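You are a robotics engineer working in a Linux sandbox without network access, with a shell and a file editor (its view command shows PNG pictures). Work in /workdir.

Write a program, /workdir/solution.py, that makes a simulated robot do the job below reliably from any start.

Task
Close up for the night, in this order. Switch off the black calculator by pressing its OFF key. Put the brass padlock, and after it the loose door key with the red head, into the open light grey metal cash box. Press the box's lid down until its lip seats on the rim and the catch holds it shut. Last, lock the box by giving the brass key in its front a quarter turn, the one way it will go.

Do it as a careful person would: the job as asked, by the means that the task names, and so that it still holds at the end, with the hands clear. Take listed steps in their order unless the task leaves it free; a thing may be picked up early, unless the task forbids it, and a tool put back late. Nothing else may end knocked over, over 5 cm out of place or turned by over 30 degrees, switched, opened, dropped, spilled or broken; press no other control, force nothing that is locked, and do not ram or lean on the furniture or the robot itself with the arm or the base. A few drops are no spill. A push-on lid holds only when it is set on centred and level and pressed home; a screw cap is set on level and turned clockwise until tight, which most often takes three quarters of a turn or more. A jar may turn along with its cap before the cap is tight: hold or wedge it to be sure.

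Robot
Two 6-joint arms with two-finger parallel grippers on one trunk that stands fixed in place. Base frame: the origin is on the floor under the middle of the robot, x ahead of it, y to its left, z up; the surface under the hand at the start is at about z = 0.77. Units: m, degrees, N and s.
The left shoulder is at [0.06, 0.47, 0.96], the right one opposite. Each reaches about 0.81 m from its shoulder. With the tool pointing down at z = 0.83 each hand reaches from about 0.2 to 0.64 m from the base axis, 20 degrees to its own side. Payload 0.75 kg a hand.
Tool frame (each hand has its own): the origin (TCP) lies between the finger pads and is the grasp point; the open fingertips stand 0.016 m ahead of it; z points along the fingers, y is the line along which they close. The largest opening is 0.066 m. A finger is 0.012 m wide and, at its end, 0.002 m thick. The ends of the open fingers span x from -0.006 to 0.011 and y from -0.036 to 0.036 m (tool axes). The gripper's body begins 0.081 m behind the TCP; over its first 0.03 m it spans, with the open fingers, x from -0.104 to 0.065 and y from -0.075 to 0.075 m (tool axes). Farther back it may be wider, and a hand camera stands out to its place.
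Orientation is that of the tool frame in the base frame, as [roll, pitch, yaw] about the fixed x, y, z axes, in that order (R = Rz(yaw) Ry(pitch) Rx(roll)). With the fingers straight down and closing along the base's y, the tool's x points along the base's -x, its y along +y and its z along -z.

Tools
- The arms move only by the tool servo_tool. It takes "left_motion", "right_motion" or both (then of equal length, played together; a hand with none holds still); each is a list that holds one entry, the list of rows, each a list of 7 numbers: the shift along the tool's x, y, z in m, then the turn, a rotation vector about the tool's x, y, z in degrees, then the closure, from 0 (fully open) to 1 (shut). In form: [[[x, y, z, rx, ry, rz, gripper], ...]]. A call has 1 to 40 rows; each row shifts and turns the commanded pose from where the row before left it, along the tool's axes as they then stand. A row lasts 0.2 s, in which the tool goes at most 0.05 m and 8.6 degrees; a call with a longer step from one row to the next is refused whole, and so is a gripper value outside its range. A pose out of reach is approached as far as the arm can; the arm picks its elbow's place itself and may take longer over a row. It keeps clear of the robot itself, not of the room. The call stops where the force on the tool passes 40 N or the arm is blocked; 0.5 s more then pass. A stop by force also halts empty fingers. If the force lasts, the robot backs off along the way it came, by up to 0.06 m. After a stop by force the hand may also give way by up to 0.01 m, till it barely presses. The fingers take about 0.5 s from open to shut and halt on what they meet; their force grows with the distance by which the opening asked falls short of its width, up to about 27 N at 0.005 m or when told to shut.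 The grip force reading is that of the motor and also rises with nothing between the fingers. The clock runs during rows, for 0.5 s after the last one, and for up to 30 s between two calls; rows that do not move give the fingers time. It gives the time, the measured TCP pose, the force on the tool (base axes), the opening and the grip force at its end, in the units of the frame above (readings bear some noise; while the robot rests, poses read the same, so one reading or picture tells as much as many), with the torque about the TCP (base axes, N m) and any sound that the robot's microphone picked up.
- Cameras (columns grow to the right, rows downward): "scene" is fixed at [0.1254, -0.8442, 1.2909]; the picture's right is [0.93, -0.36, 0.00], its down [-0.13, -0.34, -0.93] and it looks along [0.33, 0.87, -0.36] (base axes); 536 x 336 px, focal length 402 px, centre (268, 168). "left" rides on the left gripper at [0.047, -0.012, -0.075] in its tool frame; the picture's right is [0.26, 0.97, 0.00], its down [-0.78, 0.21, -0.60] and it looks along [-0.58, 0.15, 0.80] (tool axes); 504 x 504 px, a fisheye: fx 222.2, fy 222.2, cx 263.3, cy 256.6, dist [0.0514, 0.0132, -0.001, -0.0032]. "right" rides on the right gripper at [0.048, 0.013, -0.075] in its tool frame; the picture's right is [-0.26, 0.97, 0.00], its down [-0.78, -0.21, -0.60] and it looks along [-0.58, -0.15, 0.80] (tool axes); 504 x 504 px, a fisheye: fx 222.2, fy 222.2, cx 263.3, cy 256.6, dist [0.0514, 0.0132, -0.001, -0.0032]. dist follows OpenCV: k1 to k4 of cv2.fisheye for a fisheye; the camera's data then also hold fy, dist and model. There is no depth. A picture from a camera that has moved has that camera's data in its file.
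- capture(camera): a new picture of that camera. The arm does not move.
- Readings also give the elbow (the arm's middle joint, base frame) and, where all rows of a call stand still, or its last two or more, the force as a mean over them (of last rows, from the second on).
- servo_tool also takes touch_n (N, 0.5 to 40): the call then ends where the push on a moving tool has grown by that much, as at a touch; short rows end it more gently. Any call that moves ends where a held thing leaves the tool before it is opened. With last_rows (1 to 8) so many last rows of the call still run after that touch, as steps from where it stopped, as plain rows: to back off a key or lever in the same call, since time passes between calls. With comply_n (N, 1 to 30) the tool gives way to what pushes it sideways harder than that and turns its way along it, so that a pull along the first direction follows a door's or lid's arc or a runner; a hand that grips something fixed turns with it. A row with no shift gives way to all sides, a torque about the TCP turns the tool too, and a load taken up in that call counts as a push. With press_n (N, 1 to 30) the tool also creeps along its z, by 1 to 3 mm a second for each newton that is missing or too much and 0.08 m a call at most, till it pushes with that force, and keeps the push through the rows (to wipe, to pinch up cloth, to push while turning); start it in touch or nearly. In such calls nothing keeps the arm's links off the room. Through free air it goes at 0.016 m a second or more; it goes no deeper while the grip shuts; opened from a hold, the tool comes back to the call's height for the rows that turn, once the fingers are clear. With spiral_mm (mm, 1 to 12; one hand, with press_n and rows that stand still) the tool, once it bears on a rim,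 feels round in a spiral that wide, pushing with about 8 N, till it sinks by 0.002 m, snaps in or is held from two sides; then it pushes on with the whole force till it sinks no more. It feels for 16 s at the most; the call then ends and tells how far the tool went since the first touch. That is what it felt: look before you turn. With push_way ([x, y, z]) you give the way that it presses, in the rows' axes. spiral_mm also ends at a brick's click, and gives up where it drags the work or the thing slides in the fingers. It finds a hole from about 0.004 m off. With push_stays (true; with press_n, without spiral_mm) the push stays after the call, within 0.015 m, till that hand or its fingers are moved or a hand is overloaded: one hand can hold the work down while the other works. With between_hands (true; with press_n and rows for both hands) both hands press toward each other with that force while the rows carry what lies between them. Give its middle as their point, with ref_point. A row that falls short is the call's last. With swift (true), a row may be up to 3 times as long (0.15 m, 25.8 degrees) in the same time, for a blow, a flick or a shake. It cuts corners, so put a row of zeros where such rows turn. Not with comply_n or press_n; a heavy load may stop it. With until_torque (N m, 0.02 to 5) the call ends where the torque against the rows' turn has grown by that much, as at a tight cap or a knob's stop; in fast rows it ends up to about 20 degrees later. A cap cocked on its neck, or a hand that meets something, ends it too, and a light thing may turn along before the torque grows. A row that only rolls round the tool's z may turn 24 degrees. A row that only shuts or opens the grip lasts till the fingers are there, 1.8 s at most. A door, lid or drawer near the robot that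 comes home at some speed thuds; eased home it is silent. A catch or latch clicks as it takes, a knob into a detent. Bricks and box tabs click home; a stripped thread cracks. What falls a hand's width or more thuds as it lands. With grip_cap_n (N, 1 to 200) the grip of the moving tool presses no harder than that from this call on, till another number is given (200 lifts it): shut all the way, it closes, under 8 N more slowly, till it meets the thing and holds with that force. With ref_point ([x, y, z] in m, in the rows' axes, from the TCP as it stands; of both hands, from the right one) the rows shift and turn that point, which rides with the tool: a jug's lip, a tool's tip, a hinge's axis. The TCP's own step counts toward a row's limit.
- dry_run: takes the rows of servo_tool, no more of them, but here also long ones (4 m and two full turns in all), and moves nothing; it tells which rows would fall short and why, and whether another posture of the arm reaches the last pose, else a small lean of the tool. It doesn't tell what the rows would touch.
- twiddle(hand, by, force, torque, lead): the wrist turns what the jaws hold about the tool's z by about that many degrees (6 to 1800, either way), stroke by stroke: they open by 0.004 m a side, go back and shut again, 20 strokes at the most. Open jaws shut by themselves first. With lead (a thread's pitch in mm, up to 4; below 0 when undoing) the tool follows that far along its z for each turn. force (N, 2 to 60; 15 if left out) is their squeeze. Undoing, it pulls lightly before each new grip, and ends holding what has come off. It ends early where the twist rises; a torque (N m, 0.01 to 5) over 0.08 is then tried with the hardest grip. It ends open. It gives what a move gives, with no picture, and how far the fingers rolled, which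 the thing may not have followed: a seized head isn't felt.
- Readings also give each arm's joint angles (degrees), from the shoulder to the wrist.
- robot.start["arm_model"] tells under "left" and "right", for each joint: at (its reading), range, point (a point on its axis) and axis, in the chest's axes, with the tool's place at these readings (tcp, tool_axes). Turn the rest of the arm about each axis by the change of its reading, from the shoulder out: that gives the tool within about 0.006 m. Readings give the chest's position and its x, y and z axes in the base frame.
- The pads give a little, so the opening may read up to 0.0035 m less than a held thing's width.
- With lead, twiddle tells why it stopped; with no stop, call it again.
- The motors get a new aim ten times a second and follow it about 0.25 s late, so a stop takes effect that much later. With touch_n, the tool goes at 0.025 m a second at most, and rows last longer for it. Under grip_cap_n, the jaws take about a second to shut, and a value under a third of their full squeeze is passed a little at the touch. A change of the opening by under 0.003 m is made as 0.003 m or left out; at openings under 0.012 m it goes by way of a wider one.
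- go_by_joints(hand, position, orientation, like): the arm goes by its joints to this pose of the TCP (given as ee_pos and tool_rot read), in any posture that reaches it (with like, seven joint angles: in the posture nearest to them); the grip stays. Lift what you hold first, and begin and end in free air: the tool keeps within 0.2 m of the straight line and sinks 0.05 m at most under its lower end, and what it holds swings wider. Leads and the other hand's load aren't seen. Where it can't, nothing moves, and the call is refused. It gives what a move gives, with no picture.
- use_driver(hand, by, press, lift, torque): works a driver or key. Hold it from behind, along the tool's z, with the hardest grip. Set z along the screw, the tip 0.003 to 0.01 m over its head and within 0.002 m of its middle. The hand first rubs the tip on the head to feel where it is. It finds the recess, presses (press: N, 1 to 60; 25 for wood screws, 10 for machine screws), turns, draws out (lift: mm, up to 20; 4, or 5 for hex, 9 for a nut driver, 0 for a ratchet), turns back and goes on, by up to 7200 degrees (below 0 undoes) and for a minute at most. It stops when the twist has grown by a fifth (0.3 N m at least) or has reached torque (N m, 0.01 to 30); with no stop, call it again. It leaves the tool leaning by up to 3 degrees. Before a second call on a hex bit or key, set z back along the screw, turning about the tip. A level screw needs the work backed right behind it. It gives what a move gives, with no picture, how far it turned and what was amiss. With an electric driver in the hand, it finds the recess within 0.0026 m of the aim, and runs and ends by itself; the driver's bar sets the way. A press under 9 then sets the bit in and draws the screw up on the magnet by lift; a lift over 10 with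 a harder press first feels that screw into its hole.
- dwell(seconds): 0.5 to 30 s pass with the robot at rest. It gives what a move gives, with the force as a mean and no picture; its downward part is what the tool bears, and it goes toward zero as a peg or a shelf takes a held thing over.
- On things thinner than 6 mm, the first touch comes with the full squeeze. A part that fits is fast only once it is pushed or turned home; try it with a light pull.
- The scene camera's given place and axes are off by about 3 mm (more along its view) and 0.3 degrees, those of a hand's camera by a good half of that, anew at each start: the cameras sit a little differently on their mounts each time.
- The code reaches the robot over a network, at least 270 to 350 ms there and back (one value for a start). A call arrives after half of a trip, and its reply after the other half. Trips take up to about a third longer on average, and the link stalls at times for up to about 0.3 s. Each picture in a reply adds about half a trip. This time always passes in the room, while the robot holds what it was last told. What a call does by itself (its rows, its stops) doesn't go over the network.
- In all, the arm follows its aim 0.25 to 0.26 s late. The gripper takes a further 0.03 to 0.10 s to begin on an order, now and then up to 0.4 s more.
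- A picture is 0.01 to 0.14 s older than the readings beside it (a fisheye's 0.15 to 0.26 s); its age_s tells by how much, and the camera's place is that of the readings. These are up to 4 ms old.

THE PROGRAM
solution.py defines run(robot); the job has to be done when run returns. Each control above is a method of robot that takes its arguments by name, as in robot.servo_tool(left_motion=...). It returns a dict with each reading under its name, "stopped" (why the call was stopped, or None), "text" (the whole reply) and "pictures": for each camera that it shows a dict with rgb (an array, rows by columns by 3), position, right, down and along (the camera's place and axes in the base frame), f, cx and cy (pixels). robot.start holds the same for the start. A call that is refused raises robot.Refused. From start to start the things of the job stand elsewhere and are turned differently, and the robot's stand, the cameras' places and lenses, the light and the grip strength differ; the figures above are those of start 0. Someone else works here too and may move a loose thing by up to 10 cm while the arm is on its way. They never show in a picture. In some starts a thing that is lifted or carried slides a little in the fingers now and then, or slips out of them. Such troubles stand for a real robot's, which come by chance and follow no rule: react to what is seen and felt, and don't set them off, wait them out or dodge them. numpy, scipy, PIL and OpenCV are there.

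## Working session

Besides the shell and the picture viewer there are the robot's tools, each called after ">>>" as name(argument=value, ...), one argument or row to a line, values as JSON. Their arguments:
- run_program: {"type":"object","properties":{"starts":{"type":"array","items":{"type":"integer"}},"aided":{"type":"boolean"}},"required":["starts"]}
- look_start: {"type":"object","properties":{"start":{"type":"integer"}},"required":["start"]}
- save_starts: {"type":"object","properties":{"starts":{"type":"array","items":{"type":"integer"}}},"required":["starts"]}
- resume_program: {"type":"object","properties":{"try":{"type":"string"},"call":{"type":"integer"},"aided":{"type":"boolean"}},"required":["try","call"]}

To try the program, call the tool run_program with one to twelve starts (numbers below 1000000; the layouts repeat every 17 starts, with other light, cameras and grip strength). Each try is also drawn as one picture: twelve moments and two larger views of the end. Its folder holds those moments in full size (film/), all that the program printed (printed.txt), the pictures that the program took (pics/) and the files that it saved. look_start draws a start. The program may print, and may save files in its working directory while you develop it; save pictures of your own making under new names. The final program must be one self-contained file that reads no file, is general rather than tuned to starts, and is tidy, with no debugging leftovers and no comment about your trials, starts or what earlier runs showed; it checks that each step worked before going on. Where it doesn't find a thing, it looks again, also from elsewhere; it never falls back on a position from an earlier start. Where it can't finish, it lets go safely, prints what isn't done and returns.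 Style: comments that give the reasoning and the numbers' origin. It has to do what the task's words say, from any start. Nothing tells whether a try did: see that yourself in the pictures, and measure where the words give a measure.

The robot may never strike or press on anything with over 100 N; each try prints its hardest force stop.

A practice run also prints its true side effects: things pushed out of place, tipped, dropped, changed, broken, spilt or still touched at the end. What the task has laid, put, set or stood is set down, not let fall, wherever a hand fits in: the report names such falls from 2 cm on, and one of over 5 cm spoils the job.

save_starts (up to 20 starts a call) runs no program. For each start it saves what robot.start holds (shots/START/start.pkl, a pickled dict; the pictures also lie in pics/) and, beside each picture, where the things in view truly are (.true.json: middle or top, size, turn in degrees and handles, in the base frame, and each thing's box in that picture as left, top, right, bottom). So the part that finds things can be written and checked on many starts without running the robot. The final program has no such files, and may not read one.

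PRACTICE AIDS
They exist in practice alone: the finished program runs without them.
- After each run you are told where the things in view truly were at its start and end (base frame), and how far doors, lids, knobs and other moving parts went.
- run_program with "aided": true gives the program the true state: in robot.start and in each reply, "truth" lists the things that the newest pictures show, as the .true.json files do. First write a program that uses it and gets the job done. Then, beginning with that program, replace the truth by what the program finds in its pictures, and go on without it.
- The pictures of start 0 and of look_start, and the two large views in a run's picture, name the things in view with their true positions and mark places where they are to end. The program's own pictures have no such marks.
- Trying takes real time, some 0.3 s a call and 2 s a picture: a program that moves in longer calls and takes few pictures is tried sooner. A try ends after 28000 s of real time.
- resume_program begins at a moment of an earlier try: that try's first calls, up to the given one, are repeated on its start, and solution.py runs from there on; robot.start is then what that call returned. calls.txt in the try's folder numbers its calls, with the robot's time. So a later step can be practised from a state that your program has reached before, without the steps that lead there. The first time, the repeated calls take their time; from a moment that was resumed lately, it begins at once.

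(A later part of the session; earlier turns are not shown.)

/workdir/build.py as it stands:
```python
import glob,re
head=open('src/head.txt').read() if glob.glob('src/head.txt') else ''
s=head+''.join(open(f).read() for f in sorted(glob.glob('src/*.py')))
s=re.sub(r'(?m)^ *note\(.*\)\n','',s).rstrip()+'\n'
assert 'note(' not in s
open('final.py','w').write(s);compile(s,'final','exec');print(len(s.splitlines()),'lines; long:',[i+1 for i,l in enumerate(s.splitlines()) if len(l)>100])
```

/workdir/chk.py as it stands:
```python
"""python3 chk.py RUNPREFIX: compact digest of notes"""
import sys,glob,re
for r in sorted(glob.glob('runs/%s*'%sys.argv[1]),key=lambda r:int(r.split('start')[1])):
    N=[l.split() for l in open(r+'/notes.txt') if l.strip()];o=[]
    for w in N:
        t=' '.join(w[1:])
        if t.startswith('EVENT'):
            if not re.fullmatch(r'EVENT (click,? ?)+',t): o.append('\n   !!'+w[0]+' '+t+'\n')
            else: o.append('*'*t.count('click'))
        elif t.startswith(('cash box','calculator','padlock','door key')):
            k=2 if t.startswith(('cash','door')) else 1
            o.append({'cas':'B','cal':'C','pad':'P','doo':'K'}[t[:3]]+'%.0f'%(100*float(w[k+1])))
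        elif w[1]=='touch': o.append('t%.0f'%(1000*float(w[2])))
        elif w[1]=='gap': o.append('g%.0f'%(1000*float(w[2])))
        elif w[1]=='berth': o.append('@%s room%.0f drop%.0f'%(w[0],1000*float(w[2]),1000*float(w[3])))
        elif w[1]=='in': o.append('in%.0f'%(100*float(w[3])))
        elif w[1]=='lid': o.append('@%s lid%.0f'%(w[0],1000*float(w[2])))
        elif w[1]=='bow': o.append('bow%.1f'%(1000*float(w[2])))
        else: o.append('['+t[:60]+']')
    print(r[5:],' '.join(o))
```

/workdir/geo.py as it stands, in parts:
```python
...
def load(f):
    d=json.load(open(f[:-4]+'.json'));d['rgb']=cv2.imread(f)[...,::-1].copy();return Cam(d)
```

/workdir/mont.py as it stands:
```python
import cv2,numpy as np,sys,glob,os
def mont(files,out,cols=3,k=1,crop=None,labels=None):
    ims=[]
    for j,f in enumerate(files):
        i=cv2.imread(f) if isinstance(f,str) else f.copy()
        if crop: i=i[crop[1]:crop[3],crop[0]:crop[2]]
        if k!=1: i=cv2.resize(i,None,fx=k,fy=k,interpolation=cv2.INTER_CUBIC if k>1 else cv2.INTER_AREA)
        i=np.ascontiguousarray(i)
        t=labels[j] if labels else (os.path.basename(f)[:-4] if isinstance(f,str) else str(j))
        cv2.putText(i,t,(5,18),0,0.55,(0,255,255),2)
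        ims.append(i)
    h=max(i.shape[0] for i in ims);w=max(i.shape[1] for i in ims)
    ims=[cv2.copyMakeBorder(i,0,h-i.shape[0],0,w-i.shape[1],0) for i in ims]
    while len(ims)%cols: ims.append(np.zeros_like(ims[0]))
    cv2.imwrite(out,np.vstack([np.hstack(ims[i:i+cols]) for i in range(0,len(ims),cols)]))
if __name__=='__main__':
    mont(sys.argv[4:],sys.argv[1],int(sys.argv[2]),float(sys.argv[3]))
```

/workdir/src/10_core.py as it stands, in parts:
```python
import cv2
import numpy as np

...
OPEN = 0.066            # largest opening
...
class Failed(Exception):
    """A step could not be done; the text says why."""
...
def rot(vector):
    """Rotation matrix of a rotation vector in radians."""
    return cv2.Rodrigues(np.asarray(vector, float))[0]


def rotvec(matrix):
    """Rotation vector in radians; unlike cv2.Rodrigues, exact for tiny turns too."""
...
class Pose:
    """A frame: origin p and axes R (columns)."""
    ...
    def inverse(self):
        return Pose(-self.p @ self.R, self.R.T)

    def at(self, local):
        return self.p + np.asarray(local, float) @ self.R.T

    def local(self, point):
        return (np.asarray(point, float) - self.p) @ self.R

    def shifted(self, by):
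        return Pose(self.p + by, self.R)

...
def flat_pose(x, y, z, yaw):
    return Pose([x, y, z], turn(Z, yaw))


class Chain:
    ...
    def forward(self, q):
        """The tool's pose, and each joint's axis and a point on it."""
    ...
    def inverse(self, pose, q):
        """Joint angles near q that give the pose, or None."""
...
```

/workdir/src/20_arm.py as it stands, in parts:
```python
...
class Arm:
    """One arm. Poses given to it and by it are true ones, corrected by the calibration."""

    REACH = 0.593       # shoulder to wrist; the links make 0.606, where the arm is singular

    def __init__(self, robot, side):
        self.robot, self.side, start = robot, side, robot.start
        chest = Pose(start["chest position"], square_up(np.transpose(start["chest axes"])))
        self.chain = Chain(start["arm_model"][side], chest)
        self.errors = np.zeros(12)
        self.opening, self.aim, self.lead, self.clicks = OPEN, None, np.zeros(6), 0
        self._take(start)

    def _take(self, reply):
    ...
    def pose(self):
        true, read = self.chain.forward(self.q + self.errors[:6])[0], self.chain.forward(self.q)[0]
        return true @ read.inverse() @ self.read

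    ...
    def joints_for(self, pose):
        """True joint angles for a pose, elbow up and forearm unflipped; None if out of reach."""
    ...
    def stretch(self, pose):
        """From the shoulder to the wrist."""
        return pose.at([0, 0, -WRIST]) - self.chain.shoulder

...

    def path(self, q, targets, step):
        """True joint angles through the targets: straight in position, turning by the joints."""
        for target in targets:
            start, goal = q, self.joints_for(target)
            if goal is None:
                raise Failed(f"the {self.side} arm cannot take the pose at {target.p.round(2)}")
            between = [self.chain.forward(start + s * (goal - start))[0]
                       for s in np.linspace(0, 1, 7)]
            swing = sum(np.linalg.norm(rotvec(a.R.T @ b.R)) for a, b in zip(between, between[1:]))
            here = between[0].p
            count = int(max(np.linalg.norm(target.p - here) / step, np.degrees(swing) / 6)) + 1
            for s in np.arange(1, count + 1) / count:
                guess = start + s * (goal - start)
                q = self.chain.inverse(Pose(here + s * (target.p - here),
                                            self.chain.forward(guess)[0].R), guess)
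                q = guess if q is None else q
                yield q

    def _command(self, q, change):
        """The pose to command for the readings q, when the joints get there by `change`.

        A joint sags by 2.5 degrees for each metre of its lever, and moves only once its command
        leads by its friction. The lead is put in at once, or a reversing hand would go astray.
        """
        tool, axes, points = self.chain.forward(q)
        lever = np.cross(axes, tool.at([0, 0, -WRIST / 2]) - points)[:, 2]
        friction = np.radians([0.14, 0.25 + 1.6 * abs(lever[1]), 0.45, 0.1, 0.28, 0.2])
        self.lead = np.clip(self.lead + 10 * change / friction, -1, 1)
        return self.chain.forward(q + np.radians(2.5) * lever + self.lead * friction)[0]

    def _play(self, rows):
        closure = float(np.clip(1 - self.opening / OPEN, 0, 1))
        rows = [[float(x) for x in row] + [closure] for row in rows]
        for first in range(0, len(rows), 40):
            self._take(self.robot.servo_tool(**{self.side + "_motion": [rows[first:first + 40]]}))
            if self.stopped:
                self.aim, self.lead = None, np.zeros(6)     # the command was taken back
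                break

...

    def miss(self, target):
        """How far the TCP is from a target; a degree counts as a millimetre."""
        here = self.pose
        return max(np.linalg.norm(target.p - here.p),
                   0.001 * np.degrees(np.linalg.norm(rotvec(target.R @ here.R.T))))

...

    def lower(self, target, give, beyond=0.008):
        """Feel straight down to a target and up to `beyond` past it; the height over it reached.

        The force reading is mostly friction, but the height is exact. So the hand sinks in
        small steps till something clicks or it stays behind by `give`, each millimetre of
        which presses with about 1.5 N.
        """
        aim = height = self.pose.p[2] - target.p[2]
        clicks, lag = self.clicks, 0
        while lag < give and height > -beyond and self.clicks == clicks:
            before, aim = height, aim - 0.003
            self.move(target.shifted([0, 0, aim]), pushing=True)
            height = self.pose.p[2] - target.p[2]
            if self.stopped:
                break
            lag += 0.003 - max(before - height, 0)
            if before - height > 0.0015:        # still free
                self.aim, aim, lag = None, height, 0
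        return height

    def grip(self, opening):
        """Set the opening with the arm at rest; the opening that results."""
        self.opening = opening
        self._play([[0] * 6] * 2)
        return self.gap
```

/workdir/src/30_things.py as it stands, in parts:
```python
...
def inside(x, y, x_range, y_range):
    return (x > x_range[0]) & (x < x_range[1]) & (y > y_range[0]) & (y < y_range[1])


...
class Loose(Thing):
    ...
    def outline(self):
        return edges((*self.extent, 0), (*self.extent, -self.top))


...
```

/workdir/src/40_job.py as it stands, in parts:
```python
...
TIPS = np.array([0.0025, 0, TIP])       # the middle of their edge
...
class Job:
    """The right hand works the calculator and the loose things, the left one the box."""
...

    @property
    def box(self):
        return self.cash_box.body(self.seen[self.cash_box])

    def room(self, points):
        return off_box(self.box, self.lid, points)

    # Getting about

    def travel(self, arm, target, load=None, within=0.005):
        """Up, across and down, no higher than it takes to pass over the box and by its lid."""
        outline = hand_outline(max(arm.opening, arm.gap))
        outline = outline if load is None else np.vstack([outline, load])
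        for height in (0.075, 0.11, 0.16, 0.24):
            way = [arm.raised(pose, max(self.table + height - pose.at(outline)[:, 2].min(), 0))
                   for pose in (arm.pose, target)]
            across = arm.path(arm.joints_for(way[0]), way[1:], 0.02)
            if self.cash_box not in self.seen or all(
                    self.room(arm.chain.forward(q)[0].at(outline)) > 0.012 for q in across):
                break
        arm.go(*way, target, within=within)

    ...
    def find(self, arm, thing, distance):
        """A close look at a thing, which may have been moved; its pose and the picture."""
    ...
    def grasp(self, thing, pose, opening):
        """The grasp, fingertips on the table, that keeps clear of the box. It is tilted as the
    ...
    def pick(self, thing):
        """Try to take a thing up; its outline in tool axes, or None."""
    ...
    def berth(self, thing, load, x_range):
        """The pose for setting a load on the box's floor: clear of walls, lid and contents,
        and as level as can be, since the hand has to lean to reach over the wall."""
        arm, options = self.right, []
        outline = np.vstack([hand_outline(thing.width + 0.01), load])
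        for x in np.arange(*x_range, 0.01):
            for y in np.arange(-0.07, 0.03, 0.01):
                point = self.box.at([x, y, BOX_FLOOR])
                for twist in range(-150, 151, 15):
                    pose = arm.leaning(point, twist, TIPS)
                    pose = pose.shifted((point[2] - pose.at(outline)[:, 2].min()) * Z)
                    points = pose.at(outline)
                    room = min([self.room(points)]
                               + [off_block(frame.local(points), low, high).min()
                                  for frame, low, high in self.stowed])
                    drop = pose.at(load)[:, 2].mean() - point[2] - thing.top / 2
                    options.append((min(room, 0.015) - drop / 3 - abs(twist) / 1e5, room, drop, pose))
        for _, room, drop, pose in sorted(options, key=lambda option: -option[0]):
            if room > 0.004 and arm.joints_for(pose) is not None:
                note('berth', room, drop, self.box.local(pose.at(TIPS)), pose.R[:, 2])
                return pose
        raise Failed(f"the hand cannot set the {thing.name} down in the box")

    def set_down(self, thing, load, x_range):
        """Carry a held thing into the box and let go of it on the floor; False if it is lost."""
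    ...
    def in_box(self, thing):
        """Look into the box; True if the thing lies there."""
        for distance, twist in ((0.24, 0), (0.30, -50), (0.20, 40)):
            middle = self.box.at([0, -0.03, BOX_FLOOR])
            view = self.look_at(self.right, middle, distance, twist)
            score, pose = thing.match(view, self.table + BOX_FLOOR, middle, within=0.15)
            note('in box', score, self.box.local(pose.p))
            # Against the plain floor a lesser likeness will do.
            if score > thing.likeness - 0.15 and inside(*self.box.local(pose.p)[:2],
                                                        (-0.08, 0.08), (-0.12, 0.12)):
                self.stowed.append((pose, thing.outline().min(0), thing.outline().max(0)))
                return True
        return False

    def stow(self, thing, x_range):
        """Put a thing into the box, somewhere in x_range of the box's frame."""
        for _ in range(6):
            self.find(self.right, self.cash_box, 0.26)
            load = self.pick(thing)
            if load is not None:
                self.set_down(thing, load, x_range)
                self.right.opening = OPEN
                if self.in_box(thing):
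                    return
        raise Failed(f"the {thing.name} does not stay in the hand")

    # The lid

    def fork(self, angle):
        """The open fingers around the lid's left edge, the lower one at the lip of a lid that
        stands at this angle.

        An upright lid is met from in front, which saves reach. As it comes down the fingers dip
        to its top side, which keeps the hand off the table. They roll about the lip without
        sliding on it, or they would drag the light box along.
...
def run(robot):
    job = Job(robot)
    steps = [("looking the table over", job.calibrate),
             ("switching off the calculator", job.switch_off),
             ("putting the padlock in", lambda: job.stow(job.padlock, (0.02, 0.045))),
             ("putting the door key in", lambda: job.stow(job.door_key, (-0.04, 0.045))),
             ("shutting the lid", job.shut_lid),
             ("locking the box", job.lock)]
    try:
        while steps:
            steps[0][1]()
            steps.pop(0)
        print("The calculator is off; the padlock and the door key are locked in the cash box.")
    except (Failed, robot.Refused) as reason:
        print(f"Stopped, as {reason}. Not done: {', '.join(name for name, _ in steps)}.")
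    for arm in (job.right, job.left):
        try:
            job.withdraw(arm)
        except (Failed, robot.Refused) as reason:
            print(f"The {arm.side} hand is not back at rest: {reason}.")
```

```bash
cd /workdir; python3 - <<'E'
s=open('src/10_core.py').read()
s=s.replace("import cv2\n","import re\n\nimport cv2\n")
open('src/10_core.py','w').write(s)

s=open('src/20_arm.py').read()
s=s.replace('''    REACH = 0.593       # shoulder to wrist; the links make 0.606, where the arm is singular
''','''    REACH = 0.593       # shoulder to wrist; the links make 0.606, where the arm is singular
    STRETCHED = 0.55    # from here on, the joints' friction alone can read as the 40 N of a stop
''')
a=s.index("    def path(");b=s.index("    def _command(")
s=s[:a]+'''    def path(self, start, target, step):
        """True joint angles on the way to a target: straight in position, turning by the joints."""
        goal = self.joints_for(target)
        if goal is None:
            raise Failed(f"the {self.side} arm cannot take the pose at {target.p.round(2)}")
        between = [self.chain.forward(start + s * (goal - start))[0] for s in np.linspace(0, 1, 7)]
        swing = sum(np.linalg.norm(rotvec(a.R.T @ b.R)) for a, b in zip(between, between[1:]))
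        here = between[0].p
        count = int(max(np.linalg.norm(target.p - here) / step, np.degrees(swing) * 0.005 / step)) + 1
        for s in np.arange(1, count + 1) / count:
            guess = start + s * (goal - start)
            q = self.chain.inverse(Pose(here + s * (target.p - here),
                                        self.chain.forward(guess)[0].R), guess)
            yield guess if q is None else q

'''+s[b:]
s=s.replace("np.degrees(swing) * 0.005 / step)) + 1","np.degrees(swing) / 6)) + 1")
a=s.index("    def _play(");b=s.index("    def miss(")
s=s[:a]+'''    def _rows(self, targets, step):
        """The rows through the targets, the target that each leads to, and the readings aimed at."""
        q = self.q if self.aim is None else self.aim
        last, rows, bound_for = self._command(q, 0), [], []
        for number, target in enumerate(targets):
            for true in self.path(q + self.errors[:6], target, step):
                command = self._command(true - self.errors[:6], true - self.errors[:6] - q)
                shift = last.inverse() @ command
                # A row may go 0.05 m and 8.6 degrees at most.
                parts = int(max(np.linalg.norm(shift.p) / 0.048,
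                                np.degrees(np.linalg.norm(rotvec(shift.R))) / 8.4)) + 1
                spin = rotvec(shift.R) / parts
                rows += [[*(rot(-k * spin) @ shift.p / parts), *np.degrees(spin)]
                         for k in range(parts)]
                bound_for += [number] * parts
                q, last = true - self.errors[:6], command
        return rows, bound_for, q

    def _play(self, rows):
        """Send the rows; the index of the one that was stopped, or None."""
        closure = float(np.clip(1 - self.opening / OPEN, 0, 1))
        rows = [[float(x) for x in row] + [closure] for row in rows]
        for first in range(0, len(rows), 40):
            self._take(self.robot.servo_tool(**{self.side + "_motion": [rows[first:first + 40]]}))
            if self.stopped:
                self.aim, self.lead = None, np.zeros(6)     # the command was taken back
                row = re.search(r"row (\\d+)", self.stopped)
                return min(first + (int(row[1]) if row else 40), len(rows)) - 1
        return None

    def move(self, *targets, step=0.03, pushing=False):
        """One pass through the targets, `step` metres a row.

        The next move makes up for what this one misses, unless this one is `pushing`: then
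        the next starts from this one's aim, so that no force builds up against a thing.
        A stop by force that friction can explain is followed by a slower try.
        """
        for slower in (1, 2, 3, 4):
            rows, bound_for, aim = self._rows(targets, step / slower)
            self.aim = aim if pushing else None
            stop = self._play(rows)
            if (stop is None or pushing or "force" not in self.stopped
                    or np.linalg.norm(self.stretch(self.pose)) < self.STRETCHED):
                return
            targets = targets[bound_for[stop]:]

'''+s[b:]
a=s.index("    def lower(");b=s.index("    def grip(")
s=s[:a]+'''    def lower(self, target, give, beyond=0.008):
        """Feel straight down to a target and up to `beyond` past it; the height over it reached.

        The force reading is mostly friction, but the height is exact. So the hand sinks in
        small steps till something clicks or it stays behind by `give`, each millimetre of
        which presses with about 1.5 N. Friction can hold it for two steps too, so a halt
        well above the target has to last one step longer.
        """
        aim = height = self.pose.p[2] - target.p[2]
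        clicks, lag = self.clicks, 0
        while lag < give + 0.003 * (height > 0.004) and height > -beyond and self.clicks == clicks:
            before, aim = height, aim - 0.003
            self.move(target.shifted([0, 0, aim]), pushing=True)
            *aside, height = self.pose.p - target.p
            lag += 0.003 - max(before - height, 0)
            if before - height > 0.0015:        # still free
                lag = 0
                if np.linalg.norm(aside) > 0.0025:
                    self.aim, aim = None, height
            if self.stopped:
                aim = height
        return height

'''+s[b:]
open('src/20_arm.py','w').write(s)

s=open('src/40_job.py').read()
s=s.replace("arm.path(arm.joints_for(way[0]), way[1:], 0.02)","arm.path(arm.joints_for(way[0]), way[1], 0.02)")
s=s.replace("options.append((min(room, 0.015) - drop / 3 - abs(twist) / 1e5, room, drop, pose))",
 "worth = min(room, 0.015) - drop ** 2 / 0.04 - abs(twist) / 1e5\n                    options.append((worth, room, drop, pose))")
s=s.replace("(0.02, 0.045)","(0.01, 0.045)")
open('src/40_job.py','w').write(s)
E
cat > t_berth.py <<'E'
from off import *
L=pickle.load(open('runs/015_start49/log.pkl','rb'))
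class R: start=L[0][2]
import builtins
for bx,by in [(.55,.07),(.5,.12),(.5,.07),(.5,-.03)]:
  for pyaw,kyaw in ((30,20),(210,20),(30,200),(120,110)):
    j=Job(R);arm=j.right;j.seen[j.cash_box]=flat_pose(bx-.108,by,.805,0);N=[]
    import off;off.note=lambda *a:N.append('room %.0f drop %.0f at %s'%(a[1]*1e3,a[2]*1e3,(a[3]*1e3).round()))
    for thing,pose,xr in((j.padlock,flat_pose(.4,-.2,.784,pyaw),(.01,.045)),(j.door_key,flat_pose(.46,-.17,.7725,kyaw),(-.04,.045))):
        g=j.grasp(thing,pose,thing.width+.016);load=g.local(pose.at(thing.outline()))
        b=j.berth(thing,load,xr);f=b@g.inverse()@pose
        j.stowed.append((flat_pose(f.p[0],f.p[1],.775+thing.top,f.yaw),thing.outline().min(0),thing.outline().max(0)))
    print(bx,by,pyaw,kyaw,*N,sep=' | ')
E
time python3 t_berth.py
```

```text
0.55 | 0.07 | 30 | 20 | room 9 drop 9 at [ 10. -60.  17.] | room 11 drop 15 at [-30. -10.  27.]
0.55 | 0.07 | 210 | 20 | room 9 drop 10 at [ 10. -60.  17.] | room 8 drop 13 at [-30. -20.  24.]
0.55 | 0.07 | 30 | 200 | room 9 drop 9 at [ 10. -60.  17.] | room 16 drop 17 at [-20.  10.  30.]
0.55 | 0.07 | 120 | 110 | room 9 drop 11 at [ 10. -60.  17.] | room 11 drop 15 at [-30. -10.  27.]
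0.5 | 0.12 | 30 | 20 | room 8 drop 9 at [ 10. -60.  18.] | room 12 drop 14 at [-30. -20.  25.]
0.5 | 0.12 | 210 | 20 | room 7 drop 9 at [ 10. -70.  14.] | room 12 drop 13 at [-30. -30.  24.]
0.5 | 0.12 | 30 | 200 | room 8 drop 9 at [ 10. -60.  18.] | room 12 drop 13 at [-30. -20.  24.]
0.5 | 0.12 | 120 | 110 | room 5 drop 7 at [ 10. -60.  15.] | room 12 drop 14 at [-30. -20.  25.]
0.5 | 0.07 | 30 | 20 | room 16 drop 8 at [ 10. -60.  13.] | room 15 drop 12 at [-20.   0.  22.]
0.5 | 0.07 | 210 | 20 | room 16 drop 5 at [ 10. -60.  12.] | room 11 drop 9 at [-30. -20.  18.]
0.5 | 0.07 | 30 | 200 | room 16 drop 8 at [ 10. -60.  13.] | room 18 drop 12 at [-20.   0.  22.]
0.5 | 0.07 | 120 | 110 | room 16 drop 8 at [ 10. -60.  13.] | room 15 drop 12 at [-20.   0.  22.]Traceback (most recent call last):
  File "/workdir/t_berth.py", line 10, in <module>
    g=j.grasp(thing,pose,thing.width+.016);load=g.local(pose.at(thing.outline()))
  File "<string>", line 932, in grasp
off.Failed: the hand cannot get at the door key

real	0m24.711s
user	0m24.710s
sys	0m0.053s
```

```bash
cd /workdir; cat > moved.py <<'E'
import sys,glob,pickle,numpy as np
for r in sorted(sum([glob.glob('runs/%s*'%a) for a in sys.argv[1:]],[])):
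    L=pickle.load(open(r+'/log.pkl','rb'));last={};o=[]
    for i,(n,k,x) in enumerate(L):
        for t in x.get('truth') or []:
            if 'centre' in t and t['name'] in('padlock','door key','cash box','off key'):
                c=np.array(t['centre']);nm=t['name']
                if nm in last and np.linalg.norm(c-last[nm][1])>.015: o.append('%s %d-%d %.0fmm'%(nm,last[nm][0],i,1e3*np.linalg.norm(c-last[nm][1])))
                last[nm]=(i,c)
    print(r[5:],*o,sep=' | ')
E
python3 moved.py 008 014 015
```

```text
008_start17
008_start18
008_start19
008_start20
008_start21
008_start22
008_start23
008_start24
008_start25
014_start35 | padlock 79-80 301mm | padlock 80-81 53mm | door key 118-119 187mm | door key 119-120 58mm
014_start36 | padlock 72-73 248mm | padlock 73-74 57mm | door key 108-109 158mm | door key 109-110 61mm
014_start37 | padlock 76-77 288mm | padlock 78-79 56mm | door key 113-114 205mm | door key 114-115 59mm
014_start40 | padlock 68-69 302mm | padlock 69-70 54mm | door key 103-104 239mm | door key 104-105 60mm | door key 108-109 19mm
015_start38 | padlock 67-68 211mm | padlock 68-69 60mm | door key 100-101 15mm | door key 101-102 209mm | door key 102-103 57mm
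015_start39 | padlock 69-70 215mm | padlock 70-71 58mm | door key 104-105 190mm | door key 105-106 61mm | door key 109-110 16mm
015_start41 | padlock 68-69 299mm | padlock 69-70 56mm | door key 102-103 206mm | door key 103-104 56mm
015_start42 | padlock 70-71 240mm | padlock 71-72 57mm | door key 106-107 225mm | door key 107-108 57mm
015_start43 | padlock 103-104 292mm | padlock 104-105 59mm | door key 140-141 213mm | door key 141-142 55mm
015_start49 | padlock 69-70 270mm | padlock 70-71 57mm | door key 105-106 193mm | door key 106-107 58mm
```

```bash
cd /workdir; python3 - <<'E'
s=open('src/40_job.py').read()
a=s.index("    def stow(");b=s.index("    # The lid")
s=s[:a]+'''    def stow(self, thing, x_range):
        """Put a thing into the box, somewhere in x_range of the box's frame."""
        arm = self.right
        for _ in range(6):
            self.find(arm, self.cash_box, 0.26)
            load = self.pick(thing)
            if load is not None:
                self.set_down(thing, load, x_range)
                arm.opening, under_hand = OPEN, arm.pose.at(TIPS) * [1, 1, 0] + self.table * Z
                if self.over_box(under_hand, 0.06) and self.in_box(thing):
                    return
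                self.seen[thing] = Pose(under_hand, np.eye(3))      # look there first
        raise Failed(f"the {thing.name} does not stay in the hand")

'''+s[b:]
s=s.replace('''            if score > thing.likeness - 0.15 and inside(*self.box.local(pose.p)[:2],
                                                        (-0.08, 0.08), (-0.12, 0.12)):
''','''            if score > thing.likeness - 0.15 and self.over_box(pose.p):
''')
s=s.replace('''    # Getting about
''','''    def over_box(self, point, margin=0.0):
        return np.all(np.abs(self.box.local(point)[:2]) < np.array([0.08, 0.12]) + margin)

    # Getting about
''')
open('src/40_job.py','w').write(s)
E
python3 build.py
```

```text
1179 lines; long: [433, 783]
```

>>> run_program(
  starts=[44,45,46,47,48,50,51,66],
  aided=true,
)

```text
start 44: the program ran to its end; ended at 348 s after 177 calls; force stops 0; side effects: none; picture: runs/016_start44/film.png
truly, at the start (base frame, m): off key middle [0.665, -0.183, 0.787], slid to -0.0 (shut 0.0, open 0.002); padlock middle [0.411, -0.27, 0.779], turned 47.0 degrees; cash box top [0.5, 0.07, 0.775], turned -90.0 degrees; door key middle [0.463, -0.139, 0.772], turned -100.0 degrees; cash box lid middle [0.63, 0.071, 0.905], turned to 105.0 degrees (shut 0.0, open 105.0); cash box key middle [0.393, 0.07, 0.804], turned to 90.0 degrees (shut 0.0, open 90.0); lace mat middle [0.37, -0.19, 0.771], turned -89.0 degrees; cash box middle [0.5, 0.07, 0.798], turned -90.0 degrees
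truly, at the end (base frame, m): off key middle [0.664, -0.183, 0.787], slid to -0.0 (shut 0.0, open 0.002); cash box lid middle [0.503, 0.063, 0.848], turned to -0.0 degrees (shut 0.0, open 105.0); cash box key middle [0.398, 0.069, 0.804], turned to -0.0 degrees (shut 0.0, open 90.0); lace mat middle [0.372, -0.19, 0.771], turned -88.0 degrees; fibre tag middle [0.61, 0.39, 0.771], turned -74.0 degrees; fibre tag middle [0.61, 0.31, 0.771], turned -82.0 degrees; fibre tag middle [0.61, 0.23, 0.771], turned -90.0 degrees; tape roll middle [0.58, 0.58, 0.794], turned -90.0 degrees; cash box middle [0.505, 0.062, 0.798], turned -93.0 degrees
truly, parts that move: off key slides from 0 (shut) to 2 (open) mm: -0 at the start, -0 to 2 on the way, -0 at the end; cash box lid turns from 0 (shut) to 105 (open) degrees: 105 at the start, -0 to 105 on the way, -0 at the end; cash box key turns from 0 (shut) to 90 (open) degrees: 90 at the start, -0 to 90 on the way, -0 at the end; clear key slides from 0 (shut) to 2 (open) mm: -0 at the start, -0 to -0 on the way, -0 at the end; equals key slides from 0 (shut) to 2 (open) mm: -0 at the start, -0 to -0 on the way, -0 at the end; minus key slides from 0 (shut) to 2 (open) mm: -0 at the start, -0 to -0 on the way, -0 at the end; point key slides from 0 (shut) to 2 (open) mm: -0 at the start, -0 to -0 on the way, -0 at the end; plus key slides from 0 (shut) to 2 (open) mm: -0 at the start, -0 to -0 on the way, -0 at the end
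The calculator is off; the padlock and the door key are locked in the cash box.

start 45: the program ran to its end; ended at 461 s after 237 calls; force stops 2, the hardest at 40 N; side effects: none; picture: runs/016_start45/film.png
truly, at the start (base frame, m): padlock middle [0.438, -0.326, 0.779], turned 18.0 degrees; cash box top [0.5, -0.03, 0.775], turned -90.0 degrees; door key middle [0.416, -0.249, 0.772], turned -161.0 degrees; cash box lid middle [0.63, -0.029, 0.905], turned to 105.0 degrees (shut 0.0, open 105.0); cash box middle [0.5, -0.03, 0.798], turned -90.0 degrees
truly, at the end (base frame, m): off key middle [0.665, -0.282, 0.787], slid to -0.0 (shut 0.0, open 0.002); cash box lid middle [0.501, -0.03, 0.848], turned to -0.0 degrees (shut 0.0, open 105.0); cash box key middle [0.396, -0.027, 0.804], turned to -0.0 degrees (shut 0.0, open 90.0); lace mat middle [0.373, -0.288, 0.771], turned -88.0 degrees; tape roll middle [0.58, 0.48, 0.794], turned -90.0 degrees; fibre tag middle [0.61, 0.29, 0.771], turned -74.0 degrees; fibre tag middle [0.61, 0.21, 0.771], turned -82.0 degrees; divide key middle [0.661, -0.262, 0.787], slid to -0.0 (shut 0.0, open 0.002); tape roll middle [0.59, 0.6, 0.794], turned -90.0 degrees; minus key middle [0.658, -0.241, 0.787], slid to -0.0 (shut 0.0, open 0.002); clear key middle [0.655, -0.22, 0.787], slid to -0.0 (shut 0.0, open 0.002); lace mat middle [0.665, -0.265, 0.771], turned -89.0 degrees; percent key middle [0.686, -0.279, 0.787], slid to -0.0 (shut 0.0, open 0.002); times key middle [0.683, -0.258, 0.787], slid to -0.0 (shut 0.0, open 0.002)
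truly, parts that move: cash box lid turns from 0 (shut) to 105 (open) degrees: 105 at the start, -0 to 105 on the way, -0 at the end; off key slides from 0 (shut) to 2 (open) mm: -0 at the start, -0 to 2 on the way, -0 at the end; cash box key turns from 0 (shut) to 90 (open) degrees: 90 at the start, -0 to 90 on the way, -0 at the end; clear key slides from 0 (shut) to 2 (open) mm: -0 at the start, -0 to -0 on the way, -0 at the end; equals key slides from 0 (shut) to 2 (open) mm: -0 at the start, -0 to -0 on the way, -0 at the end; minus key slides from 0 (shut) to 2 (open) mm: -0 at the start, -0 to -0 on the way, -0 at the end; plus key slides from 0 (shut) to 2 (open) mm: -0 at the start, -0 to -0 on the way, -0 at the end; times key slides from 0 (shut) to 2 (open) mm: -0 at the start, -0 to -0 on the way, -0 at the end
The calculator is off; the padlock and the door key are locked in the cash box.

start 46: the program ran to its end; ended at 386 s after 189 calls; force stops 2, the hardest at 40 N; side effects: none; picture: runs/016_start46/film.png
truly, at the start (base frame, m): off key middle [0.665, -0.183, 0.787], slid to -0.0 (shut 0.0, open 0.002); padlock middle [0.442, -0.222, 0.779], turned 45.0 degrees; cash box top [0.5, 0.07, 0.775], turned -90.0 degrees; door key middle [0.47, -0.148, 0.772], turned -15.0 degrees; cash box lid middle [0.63, 0.071, 0.905], turned to 105.0 degrees (shut 0.0, open 105.0); cash box key middle [0.393, 0.07, 0.804], turned to 90.0 degrees (shut 0.0, open 90.0); lace mat middle [0.37, -0.19, 0.771], turned -88.0 degrees; cash box middle [0.5, 0.07, 0.798], turned -90.0 degrees
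truly, at the end (base frame, m): off key middle [0.665, -0.182, 0.787], slid to -0.0 (shut 0.0, open 0.002); cash box lid middle [0.503, 0.065, 0.848], turned to -0.0 degrees (shut 0.0, open 105.0); cash box key middle [0.398, 0.07, 0.804], turned to -0.0 degrees (shut 0.0, open 90.0); lace mat middle [0.375, -0.181, 0.771], turned -88.0 degrees; fibre tag middle [0.61, 0.39, 0.771], turned -74.0 degrees; fibre tag middle [0.61, 0.31, 0.771], turned -82.0 degrees; fibre tag middle [0.61, 0.23, 0.771], turned -90.0 degrees; tape roll middle [0.58, 0.58, 0.794], turned -90.0 degrees; cash box middle [0.505, 0.065, 0.798], turned -93.0 degrees
truly, parts that move: off key slides from 0 (shut) to 2 (open) mm: -0 at the start, -0 to 2 on the way, -0 at the end; cash box lid turns from 0 (shut) to 105 (open) degrees: 105 at the start, -0 to 105 on the way, -0 at the end; cash box key turns from 0 (shut) to 90 (open) degrees: 90 at the start, -0 to 90 on the way, -0 at the end; clear key slides from 0 (shut) to 2 (open) mm: -0 at the start, -0 to -0 on the way, -0 at the end; equals key slides from 0 (shut) to 2 (open) mm: -0 at the start, -0 to -0 on the way, -0 at the end; minus key slides from 0 (shut) to 2 (open) mm: -0 at the start, -0 to -0 on the way, -0 at the end; point key slides from 0 (shut) to 2 (open) mm: -0 at the start, -0 to -0 on the way, -0 at the end; plus key slides from 0 (shut) to 2 (open) mm: -0 at the start, -0 to -0 on the way, -0 at the end
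The calculator is off; the padlock and the door key are locked in the cash box.

start 47: the program ran to its end; ended at 396 s after 202 calls; force stops 1, the hardest at 40 N; side effects: none; picture: runs/016_start47/film.png
truly, at the start (base frame, m): off key middle [0.665, -0.233, 0.787], slid to -0.0 (shut 0.0, open 0.002); padlock middle [0.302, -0.11, 0.779], turned 89.0 degrees; cash box top [0.5, 0.02, 0.775], turned -90.0 degrees; door key middle [0.446, -0.184, 0.772], turned -14.0 degrees; cash box lid middle [0.63, 0.021, 0.905], turned to 105.0 degrees (shut 0.0, open 105.0); cash box key middle [0.393, 0.02, 0.804], turned to 90.0 degrees (shut 0.0, open 90.0); lace mat middle [0.37, -0.24, 0.771], turned -88.0 degrees; cash box middle [0.5, 0.02, 0.798], turned -90.0 degrees
truly, at the end (base frame, m): off key middle [0.664, -0.233, 0.787], slid to -0.0 (shut 0.0, open 0.002); cash box lid middle [0.501, 0.017, 0.848], turned to -0.0 degrees (shut 0.0, open 105.0); cash box key middle [0.396, 0.024, 0.804], turned to 0.0 degrees (shut 0.0, open 90.0); lace mat middle [0.374, -0.236, 0.771], turned -88.0 degrees; fibre tag middle [0.61, 0.34, 0.771], turned -74.0 degrees; tape roll middle [0.58, 0.53, 0.794], turned -90.0 degrees; fibre tag middle [0.61, 0.26, 0.771], turned -82.0 degrees; fibre tag middle [0.61, 0.18, 0.771], turned -90.0 degrees; divide key middle [0.661, -0.212, 0.787], slid to -0.0 (shut 0.0, open 0.002)
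truly, parts that move: off key slides from 0 (shut) to 2 (open) mm: -0 at the start, -0 to 2 on the way, -0 at the end; cash box lid turns from 0 (shut) to 105 (open) degrees: 105 at the start, -0 to 105 on the way, -0 at the end; cash box key turns from 0 (shut) to 90 (open) degrees: 90 at the start, -0 to 90 on the way, 0 at the end; clear key slides from 0 (shut) to 2 (open) mm: -0 at the start, -0 to -0 on the way, -0 at the end; minus key slides from 0 (shut) to 2 (open) mm: -0 at the start, -0 to -0 on the way, -0 at the end; equals key slides from 0 (shut) to 2 (open) mm: -0 at the start, -0 to -0 on the way, -0 at the end; divide key slides from 0 (shut) to 2 (open) mm: -0 at the start, -0 to -0 on the way, -0 at the end; plus key slides from 0 (shut) to 2 (open) mm: -0 at the start, -0 to -0 on the way, -0 at the end
The calculator is off; the padlock and the door key are locked in the cash box.

start 48: the program ran to its end; ended at 349 s after 175 calls; force stops 0; side effects: none; picture: runs/016_start48/film.png
truly, at the start (base frame, m): padlock middle [0.277, -0.08, 0.779], turned -59.0 degrees; cash box top [0.5, 0.07, 0.775], turned -90.0 degrees; door key middle [0.461, -0.135, 0.772], turned -84.0 degrees; cash box lid middle [0.63, 0.071, 0.905], turned to 105.0 degrees (shut 0.0, open 105.0); cash box key middle [0.393, 0.07, 0.804], turned to 90.0 degrees (shut 0.0, open 90.0); cash box middle [0.5, 0.07, 0.798], turned -90.0 degrees
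truly, at the end (base frame, m): off key middle [0.665, -0.183, 0.787], slid to -0.0 (shut 0.0, open 0.002); cash box lid middle [0.499, 0.071, 0.848], turned to -0.0 degrees (shut 0.0, open 105.0); cash box key middle [0.394, 0.074, 0.804], turned to -0.0 degrees (shut 0.0, open 90.0); lace mat middle [0.379, -0.188, 0.771], turned -88.0 degrees; fibre tag middle [0.61, 0.39, 0.771], turned -74.0 degrees; fibre tag middle [0.61, 0.31, 0.771], turned -82.0 degrees; fibre tag middle [0.61, 0.23, 0.771], turned -90.0 degrees; tape roll middle [0.58, 0.58, 0.794], turned -90.0 degrees; cash box middle [0.501, 0.07, 0.798], turned -92.0 degrees
truly, parts that move: cash box lid turns from 0 (shut) to 105 (open) degrees: 105 at the start, -0 to 105 on the way, -0 at the end; cash box key turns from 0 (shut) to 90 (open) degrees: 90 at the start, -0 to 90 on the way, -0 at the end; off key slides from 0 (shut) to 2 (open) mm: -0 at the start, -0 to 1.2 on the way, -0 at the end; clear key slides from 0 (shut) to 2 (open) mm: -0 at the start, -0 to -0 on the way, -0 at the end; equals key slides from 0 (shut) to 2 (open) mm: -0 at the start, -0 to -0 on the way, -0 at the end; minus key slides from 0 (shut) to 2 (open) mm: -0 at the start, -0 to -0 on the way, -0 at the end; plus key slides from 0 (shut) to 2 (open) mm: -0 at the start, -0 to -0 on the way, -0 at the end; divide key slides from 0 (shut) to 2 (open) mm: -0 at the start, -0 to -0 on the way, -0 at the end
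The calculator is off; the padlock and the door key are locked in the cash box.

start 50: the program ran to its end; ended at 356 s after 176 calls; force stops 0; side effects: none; picture: runs/016_start50/film.png
truly, at the start (base frame, m): padlock middle [0.317, -0.238, 0.779], turned -149.0 degrees; cash box top [0.5, 0.02, 0.775], turned -90.0 degrees; door key middle [0.452, -0.211, 0.772], turned -71.0 degrees; cash box lid middle [0.63, 0.021, 0.905], turned to 105.0 degrees (shut 0.0, open 105.0); cash box key middle [0.393, 0.02, 0.804], turned to 90.0 degrees (shut 0.0, open 90.0); cash box middle [0.5, 0.02, 0.798], turned -90.0 degrees
truly, at the end (base frame, m): off key middle [0.664, -0.233, 0.787], slid to -0.0 (shut 0.0, open 0.002); cash box lid middle [0.501, 0.019, 0.848], turned to -0.0 degrees (shut 0.0, open 105.0); cash box key middle [0.397, 0.025, 0.804], turned to -0.0 degrees (shut 0.0, open 90.0); lace mat middle [0.379, -0.237, 0.771], turned -88.0 degrees; fibre tag middle [0.61, 0.34, 0.771], turned -74.0 degrees; fibre tag middle [0.61, 0.26, 0.771], turned -82.0 degrees; fibre tag middle [0.61, 0.18, 0.771], turned -90.0 degrees; divide key middle [0.661, -0.212, 0.787], slid to -0.0 (shut 0.0, open 0.002)
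truly, parts that move: cash box lid turns from 0 (shut) to 105 (open) degrees: 105 at the start, -0 to 105 on the way, -0 at the end; cash box key turns from 0 (shut) to 90 (open) degrees: 90 at the start, -0 to 90 on the way, -0 at the end; off key slides from 0 (shut) to 2 (open) mm: -0 at the start, -0 to 1.7 on the way, -0 at the end; clear key slides from 0 (shut) to 2 (open) mm: -0 at the start, -0 to -0 on the way, -0 at the end; minus key slides from 0 (shut) to 2 (open) mm: -0 at the start, -0 to -0 on the way, -0 at the end; divide key slides from 0 (shut) to 2 (open) mm: -0 at the start, -0 to -0 on the way, -0 at the end; plus key slides from 0 (shut) to 2 (open) mm: -0 at the start, -0 to -0 on the way, -0 at the end; equals key slides from 0 (shut) to 2 (open) mm: -0 at the start, -0 to -0 on the way, -0 at the end
The calculator is off; the padlock and the door key are locked in the cash box.

start 51: the program ran to its end; ended at 363 s after 174 calls; force stops 0; side effects: none; picture: runs/016_start51/film.png
truly, at the start (base frame, m): off key middle [0.665, -0.183, 0.787], slid to -0.0 (shut 0.0, open 0.002); padlock middle [0.421, -0.281, 0.779], turned -155.0 degrees; cash box top [0.5, 0.07, 0.775], turned -90.0 degrees; door key middle [0.476, -0.142, 0.772], turned 3.0 degrees; cash box lid middle [0.63, 0.071, 0.905], turned to 105.0 degrees (shut 0.0, open 105.0); cash box key middle [0.393, 0.07, 0.804], turned to 90.0 degrees (shut 0.0, open 90.0); lace mat middle [0.37, -0.19, 0.771], turned -89.0 degrees; cash box middle [0.5, 0.07, 0.798], turned -90.0 degrees
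truly, at the end (base frame, m): off key middle [0.664, -0.183, 0.787], slid to -0.0 (shut 0.0, open 0.002); cash box lid middle [0.501, 0.066, 0.848], turned to -0.0 degrees (shut 0.0, open 105.0); cash box key middle [0.396, 0.073, 0.804], turned to 0.0 degrees (shut 0.0, open 90.0); lace mat middle [0.372, -0.183, 0.771], turned -88.0 degrees; fibre tag middle [0.61, 0.39, 0.771], turned -74.0 degrees; fibre tag middle [0.61, 0.31, 0.771], turned -82.0 degrees; fibre tag middle [0.61, 0.23, 0.771], turned -90.0 degrees; tape roll middle [0.58, 0.58, 0.794], turned -90.0 degrees; cash box middle [0.503, 0.065, 0.798], turned -94.0 degrees
truly, parts that move: off key slides from 0 (shut) to 2 (open) mm: -0 at the start, -0 to 1.5 on the way, -0 at the end; cash box lid turns from 0 (shut) to 105 (open) degrees: 105 at the start, -0 to 105 on the way, -0 at the end; cash box key turns from 0 (shut) to 90 (open) degrees: 90 at the start, -0 to 90 on the way, 0 at the end; clear key slides from 0 (shut) to 2 (open) mm: -0 at the start, -0 to -0 on the way, -0 at the end; equals key slides from 0 (shut) to 2 (open) mm: -0 at the start, -0 to -0 on the way, -0 at the end; minus key slides from 0 (shut) to 2 (open) mm: -0 at the start, -0 to -0 on the way, -0 at the end; plus key slides from 0 (shut) to 2 (open) mm: -0 at the start, -0 to -0 on the way, -0 at the end; divide key slides from 0 (shut) to 2 (open) mm: -0 at the start, -0 to -0 on the way, -0 at the end
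The calculator is off; the padlock and the door key are locked in the cash box.

start 66: the program ran to its end; ended at 355 s after 178 calls; force stops 0; side effects: none; picture: runs/016_start66/film.png
truly, at the start (base frame, m): off key middle [0.715, -0.183, 0.787], slid to -0.0 (shut 0.0, open 0.002); padlock middle [0.476, -0.233, 0.779], turned -71.0 degrees; cash box top [0.55, 0.07, 0.775], turned -90.0 degrees; door key middle [0.495, -0.154, 0.772], turned 33.0 degrees; cash box lid middle [0.68, 0.071, 0.905], turned to 105.0 degrees (shut 0.0, open 105.0); cash box key middle [0.443, 0.07, 0.804], turned to 90.0 degrees (shut 0.0, open 90.0); lace mat middle [0.42, -0.19, 0.771], turned -89.0 degrees; cash box middle [0.55, 0.07, 0.798], turned -90.0 degrees
truly, at the end (base frame, m): off key middle [0.715, -0.183, 0.787], slid to -0.0 (shut 0.0, open 0.002); cash box top [0.552, 0.072, 0.775], turned -92.0 degrees; cash box lid middle [0.55, 0.073, 0.848], turned to -0.0 degrees (shut 0.0, open 105.0); cash box key middle [0.445, 0.077, 0.804], turned to 0.5 degrees (shut 0.0, open 90.0); lace mat middle [0.424, -0.194, 0.771], turned -88.0 degrees; fibre tag middle [0.66, 0.39, 0.771], turned -74.0 degrees; fibre tag middle [0.66, 0.31, 0.771], turned -82.0 degrees
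truly, parts that move: off key slides from 0 (shut) to 2 (open) mm: -0 at the start, -0 to 1.9 on the way, -0 at the end; cash box lid turns from 0 (shut) to 105 (open) degrees: 105 at the start, -0 to 105 on the way, -0 at the end; cash box key turns from 0 (shut) to 90 (open) degrees: 90 at the start, 0.5 to 90 on the way, 0.5 at the end; clear key slides from 0 (shut) to 2 (open) mm: -0 at the start, -0 to -0 on the way, -0 at the end; minus key slides from 0 (shut) to 2 (open) mm: -0 at the start, -0 to -0 on the way, -0 at the end; equals key slides from 0 (shut) to 2 (open) mm: -0 at the start, -0 to -0 on the way, -0 at the end; divide key slides from 0 (shut) to 2 (open) mm: -0 at the start, -0 to -0 on the way, -0 at the end; plus key slides from 0 (shut) to 2 (open) mm: -0 at the start, -0 to -0 on the way, -0 at the end
The calculator is off; the padlock and the door key are locked in the cash box.
```

```bash
cd /workdir; python3 chk.py 016; python3 moved.py 016 | cut -c1-200
```

```text
016_start44 B90 C78 C79 C78 * C80 B91 P92 P93 P91 t3 g40 g40 @69 room15 drop8 g40 t-2 in87 B91 K97 K97 K97 t-2 g22 g22 @106 room11 drop4 g22 t-5 in90 B89 * B91 @156 lid-4 B92 bow21.3 bow2.8
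016_start45 B87 C81 C80 C79 ** C82 B90 P93 P94 P90 t1 g40 g40 @72 room16 drop2 g0 
   !!73 EVENT None stopped in row 4 (right hand): the held thing left the tool; the commanded pose is now the measured one
 B90 P94 P95 t4 g40 g40 @95 room16 drop2 g40 t5 in90 B90 K95 K98 K98 t-0 g22 g22 @132 room16 drop3 g0 
   !!133 EVENT None stopped in row 6 (right hand): the held thing left the tool; the commanded pose is now the measured one
 in21 in96 in25 B90 K97 K97 K98 t-0 g22 g22 @167 room16 drop3 g22 t-2 
   !!181 EVENT None stopped in row 5 (right hand): the force on the tool passed its limit at 40 N (the readings are from after the stop); the commanded pose is now the me
 
   !!182 EVENT None stopped in row 4 (right hand): the force on the tool passed its limit at 40 N (the readings are from after the stop); the commanded pose is now the me
 in91 B87 * B88 @216 lid-2 B89 bow21.2 bow3.8
016_start46 B90 C78 C81 C79 ** 
   !!43 EVENT None stopped in row 2 (right hand): the force on the tool passed its limit at 40 N (the readings are from after the stop); the commanded pose is now the me
 
   !!44 EVENT None stopped in row 3 (right hand): the force on the tool passed its limit at 40 N (the readings are from after the stop); the commanded pose is now the me
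 C81 B89 P94 P95 P92 t2 g39 g39 @69 room17 drop8 g39 t5 in86 B89 K96 K98 K96 t1 g13 B88 K97 K96 t1 g22 g22 @125 room14 drop10 g22 t-1 in91 B89 * B90 @168 lid-3 B91 bow21.7 bow2.7
016_start47 B87 C79 C79 C78 * C81 B89 P94 P93 P92 t0 g40 g40 @70 room18 drop0 g40 t-1 
   !!83 EVENT None stopped in row 3 (right hand): the force on the tool passed its limit at 40 N (the readings are from after the stop); the commanded pose is now the me
 in86 B89 K97 K98 K97 t-1 g14 B89 K98 K97 t-1 g22 g22 @131 room16 drop9 g22 t-4 in91 B87 * B88 @181 lid-3 B89 bow21.6 bow3.0
016_start48 B91 C79 C77 C77 * C79 B91 P91 P90 P90 t4 g39 g39 @68 room17 drop7 g39 t0 in90 B91 K96 K97 K97 t2 g22 g22 @102 room15 drop12 g22 t-8 in92 B91 * B92 @149 lid-2 B93 bow21.4 bow19.6 bow2.9
016_start50 B90 C80 C82 C79 * ** C83 B90 P92 P93 P91 t1 g39 g39 @69 room17 drop1 g39 t-0 in86 B90 K94 K97 K96 t-2 g22 g22 @106 room16 drop7 g22 t-7 in91 B89 * B91 @155 lid-6 B91 bow23.0 bow2.9
016_start51 B90 C80 C80 C79 * * C81 B87 P93 P95 P92 t3 g40 g40 @68 room16 drop8 g40 t2 in85 B87 K93 K96 K96 t-0 g22 g22 @104 room15 drop11 g22 t-8 in88 B90 * B91 @153 lid-3 B92 bow21.4 bow2.9
016_start66 B91 C77 C78 C77 * C80 B91 P93 P94 P89 t2 g40 g40 @69 room7 drop6 g40 t0 in89 B91 K95 K96 K95 t0 g22 g22 @104 room15 drop15 g22 t-5 in90 B90 * B93 @153 lid-2 B92 bow21.0 bow18.5 bow2.8
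016_start44 | padlock 69-70 329mm | padlock 70-71 56mm | door key 106-107 165mm | door key 107-108 58mm
016_start45 | padlock 95-96 276mm | padlock 97-98 55mm | door key 132-133 44mm | door key 167-168 248mm | door key 168-169 57mm
016_start46 | padlock 69-70 239mm | padlock 70-71 59mm | door key 125-126 218mm | door key 126-127 58mm
016_start47 | padlock 70-71 228mm | padlock 71-72 58mm | door key 131-132 249mm | door key 132-133 57mm
016_start48 | padlock 68-69 262mm | padlock 69-70 59mm | door key 102-103 212mm | door key 104-105 58mm
016_start50 | padlock 69-70 284mm | padlock 70-71 61mm | door key 106-107 256mm | door key 107-108 60mm
016_start51 | padlock 68-69 295mm | padlock 69-70 56mm | door key 103-104 15mm | door key 104-105 225mm | door key 105-106 57mm
016_start66 | padlock 69-70 262mm | padlock 70-71 59mm | door key 104-105 220mm | door key 107-108 57mm
```

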